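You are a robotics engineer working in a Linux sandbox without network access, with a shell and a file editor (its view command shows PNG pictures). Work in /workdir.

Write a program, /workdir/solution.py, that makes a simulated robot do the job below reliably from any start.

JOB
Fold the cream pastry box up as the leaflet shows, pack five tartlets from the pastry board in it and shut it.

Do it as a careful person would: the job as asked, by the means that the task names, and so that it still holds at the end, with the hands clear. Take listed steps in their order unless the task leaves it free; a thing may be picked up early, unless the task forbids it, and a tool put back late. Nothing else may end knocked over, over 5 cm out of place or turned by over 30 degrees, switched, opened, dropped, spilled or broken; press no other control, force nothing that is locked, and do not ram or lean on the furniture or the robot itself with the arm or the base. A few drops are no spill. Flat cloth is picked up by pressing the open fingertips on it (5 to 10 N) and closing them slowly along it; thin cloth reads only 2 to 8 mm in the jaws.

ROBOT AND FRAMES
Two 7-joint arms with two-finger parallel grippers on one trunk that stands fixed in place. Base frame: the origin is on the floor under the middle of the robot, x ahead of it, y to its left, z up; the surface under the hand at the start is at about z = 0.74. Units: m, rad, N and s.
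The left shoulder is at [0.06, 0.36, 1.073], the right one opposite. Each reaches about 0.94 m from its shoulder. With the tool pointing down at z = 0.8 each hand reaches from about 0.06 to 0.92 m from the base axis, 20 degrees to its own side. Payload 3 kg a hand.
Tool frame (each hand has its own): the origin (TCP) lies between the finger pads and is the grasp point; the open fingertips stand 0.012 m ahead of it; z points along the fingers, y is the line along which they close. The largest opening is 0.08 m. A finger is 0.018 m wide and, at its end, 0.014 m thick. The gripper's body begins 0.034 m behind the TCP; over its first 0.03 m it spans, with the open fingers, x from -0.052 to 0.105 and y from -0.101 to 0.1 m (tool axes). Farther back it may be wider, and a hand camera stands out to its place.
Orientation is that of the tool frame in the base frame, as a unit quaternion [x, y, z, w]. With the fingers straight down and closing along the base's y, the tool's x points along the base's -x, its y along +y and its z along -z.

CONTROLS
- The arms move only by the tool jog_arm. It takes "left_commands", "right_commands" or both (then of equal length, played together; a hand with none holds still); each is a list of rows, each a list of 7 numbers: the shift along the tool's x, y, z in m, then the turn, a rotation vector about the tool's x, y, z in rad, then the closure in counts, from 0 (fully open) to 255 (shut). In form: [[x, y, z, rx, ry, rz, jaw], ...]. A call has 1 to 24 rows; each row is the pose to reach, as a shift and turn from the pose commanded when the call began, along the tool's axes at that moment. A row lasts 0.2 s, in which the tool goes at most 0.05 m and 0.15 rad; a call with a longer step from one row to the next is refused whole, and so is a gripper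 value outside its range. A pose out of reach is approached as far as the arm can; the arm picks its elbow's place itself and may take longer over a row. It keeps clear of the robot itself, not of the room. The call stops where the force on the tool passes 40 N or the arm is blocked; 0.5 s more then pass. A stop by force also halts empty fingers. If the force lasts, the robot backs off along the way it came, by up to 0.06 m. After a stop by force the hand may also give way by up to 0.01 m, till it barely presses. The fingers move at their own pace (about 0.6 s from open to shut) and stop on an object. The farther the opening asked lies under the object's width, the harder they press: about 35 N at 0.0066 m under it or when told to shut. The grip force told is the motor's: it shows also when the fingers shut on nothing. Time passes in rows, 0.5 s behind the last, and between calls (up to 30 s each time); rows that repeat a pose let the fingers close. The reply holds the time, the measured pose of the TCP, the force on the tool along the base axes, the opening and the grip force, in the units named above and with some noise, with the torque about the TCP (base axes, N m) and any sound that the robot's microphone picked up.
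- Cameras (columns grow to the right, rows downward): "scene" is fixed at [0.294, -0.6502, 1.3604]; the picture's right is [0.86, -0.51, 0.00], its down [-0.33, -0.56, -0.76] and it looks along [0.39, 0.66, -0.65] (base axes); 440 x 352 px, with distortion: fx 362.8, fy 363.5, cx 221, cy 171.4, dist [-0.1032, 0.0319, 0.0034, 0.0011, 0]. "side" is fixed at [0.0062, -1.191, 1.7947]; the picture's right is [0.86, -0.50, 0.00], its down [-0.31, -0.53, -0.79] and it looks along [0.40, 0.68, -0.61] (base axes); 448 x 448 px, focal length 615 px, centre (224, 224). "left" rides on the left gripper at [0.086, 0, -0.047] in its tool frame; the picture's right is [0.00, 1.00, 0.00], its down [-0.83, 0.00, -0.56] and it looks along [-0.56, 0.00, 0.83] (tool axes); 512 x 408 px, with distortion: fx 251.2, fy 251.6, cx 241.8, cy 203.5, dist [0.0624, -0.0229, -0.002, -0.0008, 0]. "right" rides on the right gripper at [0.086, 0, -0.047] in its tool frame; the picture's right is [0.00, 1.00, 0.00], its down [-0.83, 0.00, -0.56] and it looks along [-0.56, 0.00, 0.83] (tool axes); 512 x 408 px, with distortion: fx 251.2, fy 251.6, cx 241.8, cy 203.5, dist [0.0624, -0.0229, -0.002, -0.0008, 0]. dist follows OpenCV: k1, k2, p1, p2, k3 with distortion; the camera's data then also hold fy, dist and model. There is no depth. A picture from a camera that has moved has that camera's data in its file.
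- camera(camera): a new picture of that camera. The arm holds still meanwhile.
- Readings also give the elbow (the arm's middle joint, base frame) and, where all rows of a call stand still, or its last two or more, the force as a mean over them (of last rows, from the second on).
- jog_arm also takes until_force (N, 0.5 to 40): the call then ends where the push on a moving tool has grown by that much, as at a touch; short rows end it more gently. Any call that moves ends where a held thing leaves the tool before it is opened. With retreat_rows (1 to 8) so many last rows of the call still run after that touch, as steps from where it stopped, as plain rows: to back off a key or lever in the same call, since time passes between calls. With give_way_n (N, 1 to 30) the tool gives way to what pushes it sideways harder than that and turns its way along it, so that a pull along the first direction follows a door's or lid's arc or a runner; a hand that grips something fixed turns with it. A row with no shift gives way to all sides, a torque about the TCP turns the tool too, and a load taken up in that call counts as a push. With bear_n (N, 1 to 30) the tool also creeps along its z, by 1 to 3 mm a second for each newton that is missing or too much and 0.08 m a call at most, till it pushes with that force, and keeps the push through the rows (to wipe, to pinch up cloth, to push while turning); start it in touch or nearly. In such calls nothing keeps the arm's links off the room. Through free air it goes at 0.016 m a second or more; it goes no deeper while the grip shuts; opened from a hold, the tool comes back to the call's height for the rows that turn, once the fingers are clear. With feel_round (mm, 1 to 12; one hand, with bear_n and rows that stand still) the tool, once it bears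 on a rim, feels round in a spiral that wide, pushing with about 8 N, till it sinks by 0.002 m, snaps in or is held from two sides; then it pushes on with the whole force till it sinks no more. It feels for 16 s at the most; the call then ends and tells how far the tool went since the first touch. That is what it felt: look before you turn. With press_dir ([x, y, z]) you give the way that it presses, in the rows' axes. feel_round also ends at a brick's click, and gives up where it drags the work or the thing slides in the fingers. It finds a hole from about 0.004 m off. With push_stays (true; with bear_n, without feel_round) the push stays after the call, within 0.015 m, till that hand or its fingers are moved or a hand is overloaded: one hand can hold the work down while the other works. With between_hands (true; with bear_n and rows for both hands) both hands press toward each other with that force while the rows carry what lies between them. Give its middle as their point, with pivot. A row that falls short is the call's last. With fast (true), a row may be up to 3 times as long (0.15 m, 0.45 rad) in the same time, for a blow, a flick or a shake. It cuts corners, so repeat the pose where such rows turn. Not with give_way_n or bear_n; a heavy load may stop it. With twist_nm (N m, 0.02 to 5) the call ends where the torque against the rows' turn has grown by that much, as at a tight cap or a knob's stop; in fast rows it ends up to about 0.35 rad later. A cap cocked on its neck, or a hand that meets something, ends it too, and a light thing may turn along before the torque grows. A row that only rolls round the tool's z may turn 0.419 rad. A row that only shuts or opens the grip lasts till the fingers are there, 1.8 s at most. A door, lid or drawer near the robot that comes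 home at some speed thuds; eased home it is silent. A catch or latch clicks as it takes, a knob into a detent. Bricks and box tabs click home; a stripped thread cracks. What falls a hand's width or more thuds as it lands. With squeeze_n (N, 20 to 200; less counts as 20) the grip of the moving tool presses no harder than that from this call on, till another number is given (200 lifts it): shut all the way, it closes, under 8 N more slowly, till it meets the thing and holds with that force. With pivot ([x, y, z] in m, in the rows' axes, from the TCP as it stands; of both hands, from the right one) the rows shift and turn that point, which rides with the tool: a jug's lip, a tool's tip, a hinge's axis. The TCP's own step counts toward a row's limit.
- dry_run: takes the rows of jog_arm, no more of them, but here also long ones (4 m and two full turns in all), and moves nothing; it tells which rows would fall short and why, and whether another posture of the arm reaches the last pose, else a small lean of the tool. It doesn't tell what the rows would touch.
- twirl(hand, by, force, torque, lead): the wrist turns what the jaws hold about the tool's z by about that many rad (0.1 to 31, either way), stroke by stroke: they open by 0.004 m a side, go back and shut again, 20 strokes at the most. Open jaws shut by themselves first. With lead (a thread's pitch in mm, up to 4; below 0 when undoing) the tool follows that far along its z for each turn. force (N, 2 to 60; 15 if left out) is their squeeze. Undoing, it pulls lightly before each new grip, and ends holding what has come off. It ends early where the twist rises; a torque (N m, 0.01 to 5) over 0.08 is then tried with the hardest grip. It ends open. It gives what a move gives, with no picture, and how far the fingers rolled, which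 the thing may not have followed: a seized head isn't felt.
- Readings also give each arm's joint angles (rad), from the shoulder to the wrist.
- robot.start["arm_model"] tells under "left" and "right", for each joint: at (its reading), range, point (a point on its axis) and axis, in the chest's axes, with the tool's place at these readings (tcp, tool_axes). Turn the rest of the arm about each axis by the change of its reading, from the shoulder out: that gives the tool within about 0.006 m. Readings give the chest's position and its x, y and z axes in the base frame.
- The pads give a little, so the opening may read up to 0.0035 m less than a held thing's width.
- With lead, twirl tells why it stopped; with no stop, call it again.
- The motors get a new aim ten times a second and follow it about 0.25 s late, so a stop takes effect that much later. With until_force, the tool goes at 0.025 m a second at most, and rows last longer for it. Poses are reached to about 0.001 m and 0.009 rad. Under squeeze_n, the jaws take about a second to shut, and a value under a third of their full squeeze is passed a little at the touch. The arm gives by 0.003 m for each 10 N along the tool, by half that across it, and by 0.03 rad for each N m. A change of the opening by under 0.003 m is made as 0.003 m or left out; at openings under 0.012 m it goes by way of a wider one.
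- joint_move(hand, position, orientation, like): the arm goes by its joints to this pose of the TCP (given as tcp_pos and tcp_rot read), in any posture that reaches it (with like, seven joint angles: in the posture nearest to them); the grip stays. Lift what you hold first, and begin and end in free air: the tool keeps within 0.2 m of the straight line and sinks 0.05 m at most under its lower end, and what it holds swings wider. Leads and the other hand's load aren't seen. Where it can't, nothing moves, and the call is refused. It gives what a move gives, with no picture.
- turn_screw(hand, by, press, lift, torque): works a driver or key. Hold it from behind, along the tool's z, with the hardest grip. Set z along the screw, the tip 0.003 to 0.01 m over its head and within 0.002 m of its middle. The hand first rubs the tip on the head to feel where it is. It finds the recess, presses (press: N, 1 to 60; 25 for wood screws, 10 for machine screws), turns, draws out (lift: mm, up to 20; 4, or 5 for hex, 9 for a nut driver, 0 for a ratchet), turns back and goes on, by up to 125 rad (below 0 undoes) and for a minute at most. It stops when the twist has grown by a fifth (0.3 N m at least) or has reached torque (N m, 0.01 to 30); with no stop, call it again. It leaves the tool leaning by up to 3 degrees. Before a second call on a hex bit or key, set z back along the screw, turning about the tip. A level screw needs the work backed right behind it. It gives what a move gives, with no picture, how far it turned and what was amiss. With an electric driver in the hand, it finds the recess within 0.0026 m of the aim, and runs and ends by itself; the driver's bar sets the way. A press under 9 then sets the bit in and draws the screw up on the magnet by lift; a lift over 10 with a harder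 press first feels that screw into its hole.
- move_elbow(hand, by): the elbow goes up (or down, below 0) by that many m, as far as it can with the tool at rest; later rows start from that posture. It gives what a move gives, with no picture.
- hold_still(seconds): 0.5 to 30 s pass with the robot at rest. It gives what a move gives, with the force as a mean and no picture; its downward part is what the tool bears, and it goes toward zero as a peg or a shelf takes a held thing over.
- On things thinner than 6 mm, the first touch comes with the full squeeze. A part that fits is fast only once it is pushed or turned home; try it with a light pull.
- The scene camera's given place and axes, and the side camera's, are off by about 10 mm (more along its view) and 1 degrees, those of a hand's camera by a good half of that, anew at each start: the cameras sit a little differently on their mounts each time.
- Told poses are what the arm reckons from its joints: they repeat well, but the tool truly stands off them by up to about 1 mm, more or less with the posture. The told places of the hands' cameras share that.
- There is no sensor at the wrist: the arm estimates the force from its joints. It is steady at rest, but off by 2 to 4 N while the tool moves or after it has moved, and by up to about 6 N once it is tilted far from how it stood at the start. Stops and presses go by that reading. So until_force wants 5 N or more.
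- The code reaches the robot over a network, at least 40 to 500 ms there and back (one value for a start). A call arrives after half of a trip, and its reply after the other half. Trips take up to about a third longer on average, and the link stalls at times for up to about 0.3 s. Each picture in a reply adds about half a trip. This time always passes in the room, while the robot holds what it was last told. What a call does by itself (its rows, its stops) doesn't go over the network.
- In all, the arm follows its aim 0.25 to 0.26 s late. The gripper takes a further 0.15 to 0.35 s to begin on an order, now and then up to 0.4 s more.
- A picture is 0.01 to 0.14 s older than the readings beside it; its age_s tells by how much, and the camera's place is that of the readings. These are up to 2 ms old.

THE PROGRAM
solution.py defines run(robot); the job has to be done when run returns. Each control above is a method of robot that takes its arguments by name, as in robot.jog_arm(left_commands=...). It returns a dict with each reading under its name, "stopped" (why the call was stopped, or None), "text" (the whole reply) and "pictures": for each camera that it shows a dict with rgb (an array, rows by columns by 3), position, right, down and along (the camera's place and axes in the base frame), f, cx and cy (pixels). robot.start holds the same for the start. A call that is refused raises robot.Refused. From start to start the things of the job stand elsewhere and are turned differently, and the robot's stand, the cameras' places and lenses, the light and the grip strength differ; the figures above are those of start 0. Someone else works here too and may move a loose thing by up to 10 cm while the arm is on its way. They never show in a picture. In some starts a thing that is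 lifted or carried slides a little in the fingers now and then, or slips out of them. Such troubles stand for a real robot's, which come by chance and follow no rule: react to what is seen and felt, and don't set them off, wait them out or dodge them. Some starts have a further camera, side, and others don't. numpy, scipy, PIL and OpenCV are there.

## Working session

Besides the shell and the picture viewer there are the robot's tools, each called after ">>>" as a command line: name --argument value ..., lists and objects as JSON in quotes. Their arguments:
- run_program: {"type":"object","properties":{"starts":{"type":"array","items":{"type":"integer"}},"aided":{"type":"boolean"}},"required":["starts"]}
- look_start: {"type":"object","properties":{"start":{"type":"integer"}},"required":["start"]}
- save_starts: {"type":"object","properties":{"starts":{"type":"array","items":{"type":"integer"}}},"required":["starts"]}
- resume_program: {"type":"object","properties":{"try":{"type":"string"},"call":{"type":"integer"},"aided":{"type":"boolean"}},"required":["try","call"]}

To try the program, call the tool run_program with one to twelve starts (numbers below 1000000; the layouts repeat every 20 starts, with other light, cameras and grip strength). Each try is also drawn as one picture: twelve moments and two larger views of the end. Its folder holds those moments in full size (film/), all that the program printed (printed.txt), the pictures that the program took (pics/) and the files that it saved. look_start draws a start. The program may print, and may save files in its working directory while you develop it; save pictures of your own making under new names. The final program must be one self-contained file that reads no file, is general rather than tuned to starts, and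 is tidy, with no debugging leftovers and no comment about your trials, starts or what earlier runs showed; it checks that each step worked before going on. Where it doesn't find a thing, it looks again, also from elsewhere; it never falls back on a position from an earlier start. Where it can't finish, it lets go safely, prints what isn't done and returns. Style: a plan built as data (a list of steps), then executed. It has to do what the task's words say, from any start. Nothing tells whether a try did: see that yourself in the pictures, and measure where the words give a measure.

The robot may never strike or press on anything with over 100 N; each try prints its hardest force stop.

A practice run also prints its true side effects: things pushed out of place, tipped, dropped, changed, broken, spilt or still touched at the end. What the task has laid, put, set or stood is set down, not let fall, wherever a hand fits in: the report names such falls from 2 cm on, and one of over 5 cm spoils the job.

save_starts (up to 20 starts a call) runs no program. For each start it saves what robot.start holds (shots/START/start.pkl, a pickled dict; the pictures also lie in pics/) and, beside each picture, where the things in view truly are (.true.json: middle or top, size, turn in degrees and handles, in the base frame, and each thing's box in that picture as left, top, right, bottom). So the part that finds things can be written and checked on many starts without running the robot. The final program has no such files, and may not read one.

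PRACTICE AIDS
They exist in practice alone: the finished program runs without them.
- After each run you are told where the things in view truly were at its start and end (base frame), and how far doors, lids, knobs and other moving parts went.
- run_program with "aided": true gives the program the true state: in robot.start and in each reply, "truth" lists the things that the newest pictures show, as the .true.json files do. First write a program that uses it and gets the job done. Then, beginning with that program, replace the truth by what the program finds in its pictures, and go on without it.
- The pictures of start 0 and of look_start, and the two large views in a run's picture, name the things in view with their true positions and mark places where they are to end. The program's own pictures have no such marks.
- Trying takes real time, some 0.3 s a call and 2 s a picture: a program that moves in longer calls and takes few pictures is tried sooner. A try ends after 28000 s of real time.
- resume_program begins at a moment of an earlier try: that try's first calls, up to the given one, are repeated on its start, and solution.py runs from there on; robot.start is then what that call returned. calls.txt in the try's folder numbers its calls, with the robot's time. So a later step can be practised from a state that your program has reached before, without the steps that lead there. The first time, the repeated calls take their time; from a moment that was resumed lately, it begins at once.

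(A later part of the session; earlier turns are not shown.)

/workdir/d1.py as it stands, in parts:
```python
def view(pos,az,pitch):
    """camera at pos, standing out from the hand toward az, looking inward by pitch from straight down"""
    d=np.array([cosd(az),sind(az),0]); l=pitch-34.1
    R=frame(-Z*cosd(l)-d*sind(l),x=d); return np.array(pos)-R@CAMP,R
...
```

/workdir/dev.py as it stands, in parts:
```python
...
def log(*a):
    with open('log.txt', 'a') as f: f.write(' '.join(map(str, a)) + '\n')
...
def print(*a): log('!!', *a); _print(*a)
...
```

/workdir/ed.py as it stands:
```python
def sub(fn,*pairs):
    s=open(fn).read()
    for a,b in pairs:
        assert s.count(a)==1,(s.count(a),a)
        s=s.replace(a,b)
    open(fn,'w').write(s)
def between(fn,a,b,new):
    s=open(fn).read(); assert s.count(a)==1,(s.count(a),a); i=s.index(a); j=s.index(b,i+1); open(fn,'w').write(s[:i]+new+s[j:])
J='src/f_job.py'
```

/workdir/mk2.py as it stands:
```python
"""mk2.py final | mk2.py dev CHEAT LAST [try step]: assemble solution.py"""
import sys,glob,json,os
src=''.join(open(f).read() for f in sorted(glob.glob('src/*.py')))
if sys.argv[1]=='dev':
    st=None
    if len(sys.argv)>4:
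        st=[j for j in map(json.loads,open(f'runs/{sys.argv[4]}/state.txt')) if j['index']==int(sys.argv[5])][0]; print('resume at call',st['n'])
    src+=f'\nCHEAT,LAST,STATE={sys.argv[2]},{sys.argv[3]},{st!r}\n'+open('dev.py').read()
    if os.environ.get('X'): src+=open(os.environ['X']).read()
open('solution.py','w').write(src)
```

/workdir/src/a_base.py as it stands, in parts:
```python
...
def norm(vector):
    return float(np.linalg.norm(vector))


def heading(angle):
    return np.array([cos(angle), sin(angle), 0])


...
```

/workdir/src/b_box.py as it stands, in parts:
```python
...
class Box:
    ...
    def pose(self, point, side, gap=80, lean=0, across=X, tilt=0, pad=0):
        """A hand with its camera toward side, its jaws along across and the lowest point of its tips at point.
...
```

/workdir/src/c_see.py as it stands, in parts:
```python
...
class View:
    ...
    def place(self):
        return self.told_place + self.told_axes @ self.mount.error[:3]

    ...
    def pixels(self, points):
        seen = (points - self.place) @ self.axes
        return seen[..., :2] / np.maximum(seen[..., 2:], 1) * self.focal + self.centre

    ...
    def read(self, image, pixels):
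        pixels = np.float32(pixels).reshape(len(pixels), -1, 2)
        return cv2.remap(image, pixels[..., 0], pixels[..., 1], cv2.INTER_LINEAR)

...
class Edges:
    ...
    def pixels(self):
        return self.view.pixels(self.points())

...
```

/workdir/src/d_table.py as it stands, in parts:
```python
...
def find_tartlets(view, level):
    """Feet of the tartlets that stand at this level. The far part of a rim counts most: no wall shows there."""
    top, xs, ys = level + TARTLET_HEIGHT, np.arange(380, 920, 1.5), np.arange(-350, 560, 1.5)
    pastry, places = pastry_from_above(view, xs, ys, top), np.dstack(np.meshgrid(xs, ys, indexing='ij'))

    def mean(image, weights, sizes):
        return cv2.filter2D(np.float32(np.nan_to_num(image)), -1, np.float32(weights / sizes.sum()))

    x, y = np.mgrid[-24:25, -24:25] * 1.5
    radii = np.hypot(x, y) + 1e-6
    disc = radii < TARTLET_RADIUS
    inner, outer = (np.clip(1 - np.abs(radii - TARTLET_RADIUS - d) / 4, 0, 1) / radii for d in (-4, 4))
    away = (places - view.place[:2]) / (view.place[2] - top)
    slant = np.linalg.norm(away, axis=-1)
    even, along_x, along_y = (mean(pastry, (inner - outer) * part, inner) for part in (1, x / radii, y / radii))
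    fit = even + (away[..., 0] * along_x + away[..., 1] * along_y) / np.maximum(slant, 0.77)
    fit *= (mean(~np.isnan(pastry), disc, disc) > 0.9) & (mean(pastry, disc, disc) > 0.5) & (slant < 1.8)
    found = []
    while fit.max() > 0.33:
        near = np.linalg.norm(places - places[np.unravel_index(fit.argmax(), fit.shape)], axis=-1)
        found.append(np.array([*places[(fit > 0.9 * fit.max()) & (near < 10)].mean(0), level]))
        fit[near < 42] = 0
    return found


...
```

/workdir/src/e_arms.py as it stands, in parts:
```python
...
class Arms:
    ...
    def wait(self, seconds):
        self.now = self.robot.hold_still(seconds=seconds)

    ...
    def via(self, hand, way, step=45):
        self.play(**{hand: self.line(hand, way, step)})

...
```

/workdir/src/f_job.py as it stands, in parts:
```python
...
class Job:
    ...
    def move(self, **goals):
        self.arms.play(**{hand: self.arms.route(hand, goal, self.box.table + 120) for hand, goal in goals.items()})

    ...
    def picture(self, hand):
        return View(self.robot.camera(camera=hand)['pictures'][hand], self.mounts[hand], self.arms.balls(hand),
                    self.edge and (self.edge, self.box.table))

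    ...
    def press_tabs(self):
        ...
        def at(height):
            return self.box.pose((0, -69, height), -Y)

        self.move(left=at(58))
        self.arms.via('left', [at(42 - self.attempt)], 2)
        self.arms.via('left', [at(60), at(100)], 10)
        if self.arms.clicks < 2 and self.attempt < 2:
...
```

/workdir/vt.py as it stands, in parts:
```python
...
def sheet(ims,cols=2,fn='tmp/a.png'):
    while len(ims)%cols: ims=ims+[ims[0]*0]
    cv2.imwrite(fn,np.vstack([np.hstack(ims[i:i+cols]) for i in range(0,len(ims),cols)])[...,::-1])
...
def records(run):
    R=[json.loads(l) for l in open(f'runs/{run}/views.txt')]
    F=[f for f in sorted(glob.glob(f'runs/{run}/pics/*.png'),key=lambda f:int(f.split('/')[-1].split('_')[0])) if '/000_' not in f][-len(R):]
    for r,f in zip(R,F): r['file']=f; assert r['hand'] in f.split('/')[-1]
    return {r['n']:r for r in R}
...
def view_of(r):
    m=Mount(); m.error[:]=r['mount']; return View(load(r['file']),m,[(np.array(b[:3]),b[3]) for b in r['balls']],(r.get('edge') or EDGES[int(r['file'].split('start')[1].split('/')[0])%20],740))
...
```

```bash
cd /workdir && for r in 059_start42 059_start56 059_start49 059_start72 058_start68 058_start55 058_start46 058_start59 058_start72 058_start56 058_start42 057_start41 057_start44 057_start52; do echo $r $(grep -B3 "== 14" runs/$r/log.txt | grep -o "look d=([^)]*)\|WT=[0-9]* IW=[0-9]*$" | tr '\n' ' ') $(grep -A3 "== 14" runs/$r/log.txt | grep "press_tabs:6" | cut -d' ' -f5-) $(grep -e "-- 14" runs/$r/log.txt | grep -o "WT.*"); done | cut -c1-220; cat runs/059_start72/views.txt | grep -n '"n": 365\|"n": 363' | cut -c1-30
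```

```text
059_start42 look d=(0.6 0.4 -0.2) WT=81 IW=98 e[-0.2 0.8 9. ] F[ 5 -3 18] | FW=91 WT=87 IW=92 WT=87 IW=92
059_start56 look d=(-0.7 0.3 0.2) WT=81 IW=98 e[-0.6 1.1 9.2] F[ 4 -3 17] | WT=87 IW=92 WT=87 IW=92
059_start49 look d=(-0.0 0.3 -0.0) WT=77 IW=102 e[-0.4 1.6 9.2] F[ 6 -5 17] |(579 -111 181) FW=90 WT=82 IW=97 heard: click, click WT=83 IW=96
059_start72 look d=(0.7 0.9 0.8) WT=76 IW=102 e[-0.6 1.3 8. ] F[ 2 -1 15] | WT=81 IW=98 heard: click, click WT=81 IW=98
058_start68 look d=(-0.1 -0.5 0.6) WT=80 IW=100 e[-0.3 1.3 9. ] F[ 4 -4 20] | WT=85 IW=94 heard: click, click stops so far: 1, the hardest at 40 N WT=86 IW=93
058_start55 look d=(-0.5 0.1 0.2) WT=77 IW=102 e[-0.2 1.2 9.7] F[ 5 0 17] | FW=91 WT=83 IW=96 heard: click, click WT=84 IW=95
058_start46 look d=(-0.1 0.5 0.2) WT=80 IW=99 e[-0.1 1.4 9. ] F[ 3 -5 16] |(591 -111 177) FW=90 WT=85 IW=94 WT=86 IW=93
058_start59 look d=(-0.6 -0.7 -0.0) WT=79 IW=100 e[-0.2 1.2 8.7] F[ 2 -2 17] | FW=90 WT=86 IW=94 heard: click, click WT=86 IW=93
058_start72 look d=(0.8 0.9 0.9) WT=80 IW=99 e[-0.4 2.3 7.8] F[ 4 -2 14] |(605 -117 181) FW=90 WT=82 IW=97 WT=82 IW=96
058_start56 look d=(0.0 0.5 0.4) WT=78 IW=101 e[0.2 1.5 9.2] F[ 6 -5 19] | WT=85 IW=94 heard: click, click stops so far: 1, the hardest at 40 N WT=86 IW=93
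058_start42 look d=(0.3 0.1 -0.1) WT=80 IW=99 e[-0.3 1.3 9.2] F[ 2 -3 18] | FW=91 WT=86 IW=93 heard: click, click stops so far: 1, the hardest at 40 N WT=86 IW=93
057_start41 look d=(-0.8 -0.7 0.2) WT=77 IW=102 e[-0.2 1.8 9.4] F[ 2 -3 22] | FW=91 WT=85 IW=94 heard: click, click WT=86 IW=93
057_start44 look d=(0.4 -0.0 0.4) WT=80 IW=99 e[-0.2 1.6 8.9] F[ 3 -1 17] | FW=90 WT=86 IW=93 WT=86 IW=93
057_start52 look d=(0.4 -0.4 0.4) WT=78 IW=100 e[-0.8 1.7 9. ] F[ 3 -2 17] | FW=91 WT=83 IW=96 heard: click, click WT=84 IW=95
84:{"n": 363, "hand": "left", 
85:{"n": 365, "hand": "left", 
```

```bash
cd /workdir && cat > v20.py <<'E'
exec(open('vt.py').read())
R=records(sys.argv[1]); ims=[]
for n in map(int,sys.argv[2:]):
    v=view_of(R[n]); im=np.clip(v.rgb,0,255).astype(np.uint8); im[~v.clear]//=2
    for t in R[n]['tarts']:
        for a in range(0,360,15): cv2.circle(im,tuple(np.rint(v.pixels(np.array(t)+9*Z+25*heading(a))).astype(int).tolist()),1,(0,255,0),-1)
    F=find_tartlets(v,752); print(n,v.place,F)
    ims.append(im)
sheet(ims)
E
python3 v20.py 059_start72 363 365
```

```text
363 [703.11  67.7  881.33] [array([830.82,   9.45, 752.  ])]
365 [725.56  56.96 816.58] []
```

View /workdir/tmp/a.png

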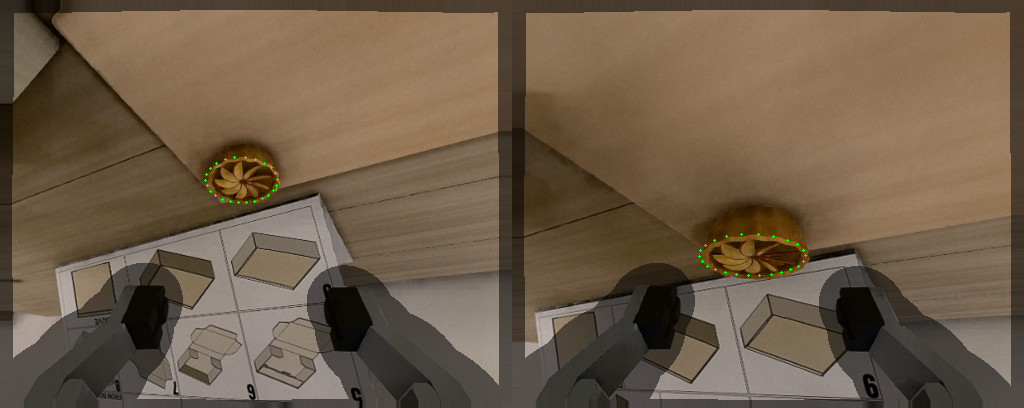

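```bash
cd /workdir && python3 - <<'E'
from ed import *
sub('src/d_table.py',("""    away = (places - view.place[:2]) / (view.place[2] - top)
""","""    height = view.place[2] - top
    away = (places - view.place[:2]) / height
"""),("""    fit *= (mean(~np.isnan(pastry), disc, disc) > 0.9) & (mean(pastry, disc, disc) > 0.5) & (slant < 1.8)
""","""    fit *= (mean(~np.isnan(pastry), disc, disc) > 0.9) & (mean(pastry, disc, disc) > 0.5)
    fit *= slant < max(1.8, 160 / height)
"""))
E
cat > v21.py <<'E'
exec(open('vt.py').read())
for run in sys.argv[1:]:
    R=records(run); out=[]
    for n,r in R.items():
        if r['hand']!='left' or not r['tarts'] or n<250: continue
        v=view_of(r)
        if v.place[2]>860 or v.place[1]<r['true']['y']+110: continue
        F=find_tartlets(v,752); T=np.array(r['tarts'])
        e=[round(min(norm((f-t)[:2]) for t in T)) for f in F]
        out.append(f'{n}:{e}')
    print(run,*out)
E
python3 v21.py 059_start72 059_start49 059_start56 059_start42 058_start68 058_start55 058_start46 058_start59 057_start52 2>&1 | cut -c1-330; grep -h "tartlets in" runs/059_start{49,56,42}/log.txt | grep -o "\[ *-\?[0-9]* \+-\?[0-9]* \+-\?[0-9]*\]" | tr -d '[]' | awk '{e=sqrt($1*$1+$2*$2); h[e<3?0:e<6?1:e<12?2:3]++} END{print h[0],h[1],h[2],h[3]}'
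```

```text
059_start72 301:[2] 317:[2] 333:[2] 349:[3] 365:[4] 377:[4] 389:[4] 401:[4] 413:[4] 425:[4]
059_start49 283:[1] 299:[1, 34] 315:[1] 331:[0] 347:[0]
059_start56 283:[0] 299:[1, 3] 317:[1, 4] 334:[0] 350:[1]
059_start42 294:[3] 298:[2, 1] 314:[0] 330:[1] 346:[1] 362:[0]
058_start68 297:[0] 313:[1, 25] 329:[0] 345:[0, 1] 361:[1]
058_start55 300:[0] 316:[12, 7] 328:[1, 1, 0] 344:[0] 360:[1, 2] 376:[1]
058_start46 320:[1] 336:[1] 352:[2] 368:[2] 384:[2]
058_start59 288:[1, 1] 304:[1, 36] 320:[1, 2] 337:[1, 3] 353:[1, 1] 357:[0] 373:[1]
057_start52
154 18 1 1
```

```bash
cd /workdir && cat > tmp/x_wt.py <<'E'

def extra(job):
    for y, lean, h, gap in ((-69, 0, 42, 80), (-68, -10, 42, 80), (-62, 0, 42, 80), (-68, -10, 39, 80), (-68, -18, 40, 80), (-68, -10, 39, 24)):
        at = lambda height: job.box.pose((0, y, height), -Y, gap, lean)
        job.arms.via('left', [at(70), at(58)]) if job.arms.aim['left'].at[2] < 830 else job.move(left=at(58))
        job.arms.via('left', [at(h)], 2); job.arms.wait(2)
        job.arms.via('left', [at(60)], 10); job.picture('right')
        log('VARIANT', y, lean, h, gap, job.robot.true.folds['wall top'], job.robot.true.folds['inner wall'])
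    job.arms.via('left', [at(100)], 10)
E
X=tmp/x_wt.py python3 mk2.py dev 0 26 059_start72 14
```

```text
resume at call 225
```

>>> resume_program --try "059_start72" --call 225 --aided true

```text
start 72: the program ran to its end; ended at 834 s after 219 calls; force stops 0; side effects: none; picture: runs/060_start72/film.png
truly, at the start (base frame, m): cream pastry box middle [0.698, -0.251, 0.741], turned -173.0 degrees; tartlet middle [0.824, 0.092, 0.761], turned 23.0 degrees; cream pastry box inside top [0.698, -0.253, 0.743], turned -173.0 degrees; tartlet middle [0.745, 0.136, 0.761], turned 98.0 degrees; tartlet middle [0.822, 0.008, 0.761], turned -2.0 degrees; tartlet middle [0.826, 0.176, 0.761], turned 48.0 degrees; tartlet middle [0.743, 0.052, 0.761], turned 73.0 degrees; cream pastry box right back ear middle [0.591, -0.363, 0.741], turned to 0.0 degrees (shut 90.0, open 0.0); cream pastry box right side middle [0.578, -0.266, 0.741], turned to 0.0 degrees (shut 90.0, open 0.0); cream pastry box right lid wing middle [0.613, -0.458, 0.741], turned to 0.0 degrees (shut 90.0, open 0.0); cream pastry box back wall middle [0.71, -0.348, 0.741], turned to -0.0 degrees (shut 90.0, open 0.0); cream pastry box right front ear middle [0.565, -0.167, 0.741], turned to -0.0 degrees (shut 90.0, open 0.0); cream pastry box lid middle [0.722, -0.441, 0.741], turned to 0.0 degrees (shut 90.0, open 0.0); cream pastry box front wall middle [0.685, -0.153, 0.741], turned to -0.0 degrees (shut 90.0, open 0.0); cream pastry box wall top middle [0.682, -0.126, 0.741], turned to -0.0 degrees (shut 90.0, open 0.0); cream pastry box inner wall middle [0.678, -0.1, 0.741], turned to 0.0 degrees (shut 90.0, open 0.0)
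truly, at the end (base frame, m): cream pastry box middle [0.625, -0.116, 0.741], turned -179.0 degrees; tartlet middle [0.584, -0.159, 0.752], turned 31.0 degrees; cream pastry box inside top [0.625, -0.117, 0.743], turned -179.0 degrees; tartlet middle [0.667, -0.157, 0.752], turned 12.0 degrees; tartlet middle [0.581, -0.084, 0.752], turned -24.0 degrees; tartlet middle [0.665, -0.082, 0.752], turned -43.0 degrees; tartlet middle [0.62, -0.118, 0.752], turned 27.0 degrees; cream pastry box back wall middle [0.627, -0.191, 0.766], turned to 87.3 degrees (shut 90.0, open 0.0); cream pastry box right back ear middle [0.558, -0.188, 0.765], turned to 89.5 degrees (shut 90.0, open 0.0); cream pastry box left back ear middle [0.697, -0.185, 0.766], turned to 89.4 degrees (shut 90.0, open 0.0); cream pastry box wall top middle [0.623, -0.045, 0.79], turned to 88.2 degrees (shut 90.0, open 0.0); pastry board middle [0.79, 0.093, 0.746], turned 1.0 degrees; cream pastry box front wall middle [0.623, -0.041, 0.766], turned to 89.4 degrees (shut 90.0, open 0.0); cream pastry box inner wall middle [0.623, -0.048, 0.766], turned to 91.0 degrees (shut 90.0, open 0.0); cream pastry box lid flap middle [0.624, -0.053, 0.771], turned to 87.2 degrees (shut 90.0, open 0.0); cream pastry box right front ear middle [0.557, -0.046, 0.765], turned to 89.6 degrees (shut 90.0, open 0.0)
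truly, parts that move: cream pastry box right back ear turns from 90 (shut) to 0 (open) degrees: 0 at the start, -1.2 to 154.3 on the way, 89.5 at the end; cream pastry box right side turns from 90 (shut) to 0 (open) degrees: 0 at the start, -1.5 to 135.2 on the way, 90.9 at the end; cream pastry box right lid wing turns from 90 (shut) to 0 (open) degrees: 0 at the start, 0 to 150.7 on the way, 88.1 at the end; cream pastry box back wall turns from 90 (shut) to 0 (open) degrees: -0 at the start, -0.6 to 90.5 on the way, 87.3 at the end; cream pastry box right front ear turns from 90 (shut) to 0 (open) degrees: -0 at the start, -1.2 to 152.3 on the way, 89.6 at the end; cream pastry box lid turns from 90 (shut) to 0 (open) degrees: 0 at the start, -0.3 to 92.3 on the way, 92.3 at the end; cream pastry box front wall turns from 90 (shut) to 0 (open) degrees: -0 at the start, -0 to 91.2 on the way, 89.4 at the end; cream pastry box wall top turns from 90 (shut) to 0 (open) degrees: -0 at the start, -0 to 97.7 on the way, 88.2 at the end
```

```bash
cd /workdir; grep -B4 VARIANT runs/060_start72/log.txt | grep "VARIANT\|still" | cut -c1-150;  grep "F\[" runs/060_start72/log.txt | head -8 | cut -c1-150; grep "!!\|END" runs/060_start72/log.txt
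```

```text
#229 439s  still |
VARIANT -69 0 42 80 82.3 96.7
#234 446s  still |
VARIANT -68 -10 42 80 82.4 96.7
#239 453s  still | WT=83 IW=96
VARIANT -62 0 42 80 82.8 96.3
#244 461s  still | WT=87 IW=92
VARIANT -68 -10 39 80 87.2 91.9
#249 468s  still |
VARIANT -68 -18 40 80 87.2 91.9
#254 476s  still |
VARIANT -68 -10 39 24 88.1 91.0
#228 436s  l e[-0.3  1.5  8. ] F[ 5 -5 16] | WT=81 IW=98 heard: click, click
#233 443s  l e[-0.3  0.8  6.3] F[ 2 -3 14] |
#238 450s  l e[-0.4  1.2  7.9] F[ 3 -2 17] g80.0/0.8 |
#243 458s  l e[0.  1.1 9. ] F[ 4 -5 18] | WT=84 IW=95
#248 466s  l e[-0.9  1.3  6.7] F[ 2 -3 14] |
#253 474s  l e[0.1 1.1 8.6] F[ 4 -4 18] |
#259 483s press_tabs:6 l e[-0.   0.9  7.7] F[ 4 -3 16] |
#276 514s crease_lid:9 l e[-0.3 -0.   3.1] F[ 1 -4  6] g2.9/43.7 |(582 -82 181 t2) lid=4
END 833.6 {'NS': 91, 'FS': 89, 'NFE': 90, 'FFE': 90, 'NBE': 90, 'FBE': 89, 'FW': 90, 'WT': 88, 'IW': 91, 'BW': 87, 'lid': 92, 'flap': 87, 'NW': 88}
```

View /workdir/runs/060_start72/film.png

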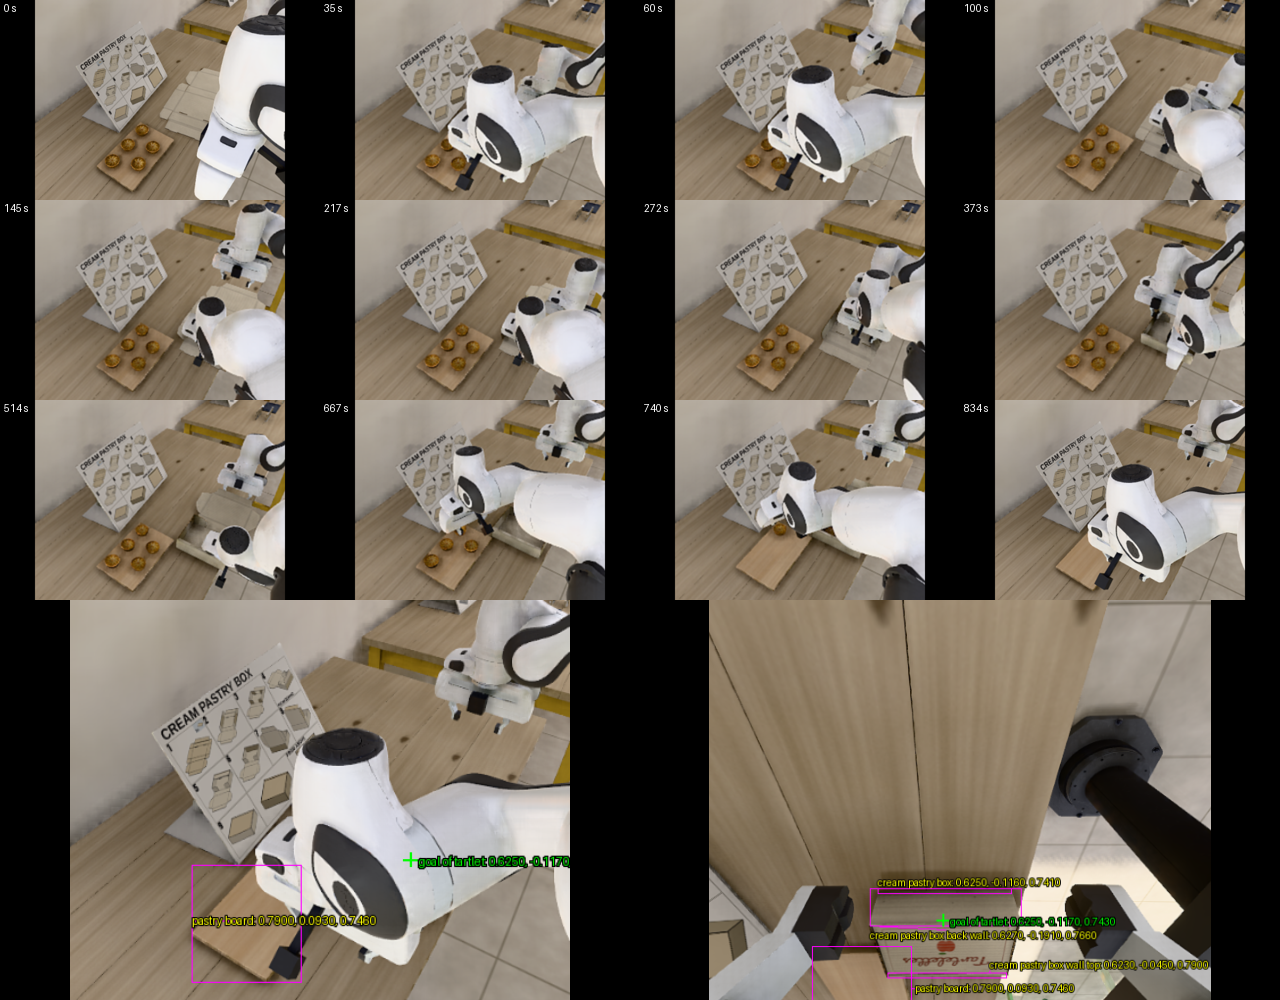

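```bash
cd /workdir && python3 - <<'E'
from ed import *
sub(J,("""            return self.box.pose((0, -69, height), -Y)

        self.move(left=at(58))
        self.arms.via('left', [at(42 - self.attempt)], 2)
""","""            return self.box.pose((0, -68, height), -Y, lean=-10)

        self.move(left=at(58))
        self.arms.via('left', [at(38.5 - self.attempt / 2)], 2)
        self.arms.wait(3)
"""))
E
python3 mk2.py dev 0 26; cat > rep.py <<'E'
"""rep.py RUN: one summary per start of a dev run"""
import sys,glob,re
for d in sorted(glob.glob(f'runs/{sys.argv[1]}_start*')):
    L=open(d+'/log.txt').read().split('\n')
    print(d[5:],[l for l in L if l.startswith('END')][:1])
    for l in L:
        if l.startswith('!!') or 'Traceback' in l: print('   ',l[:150])
E
```

```text
(no output)
```

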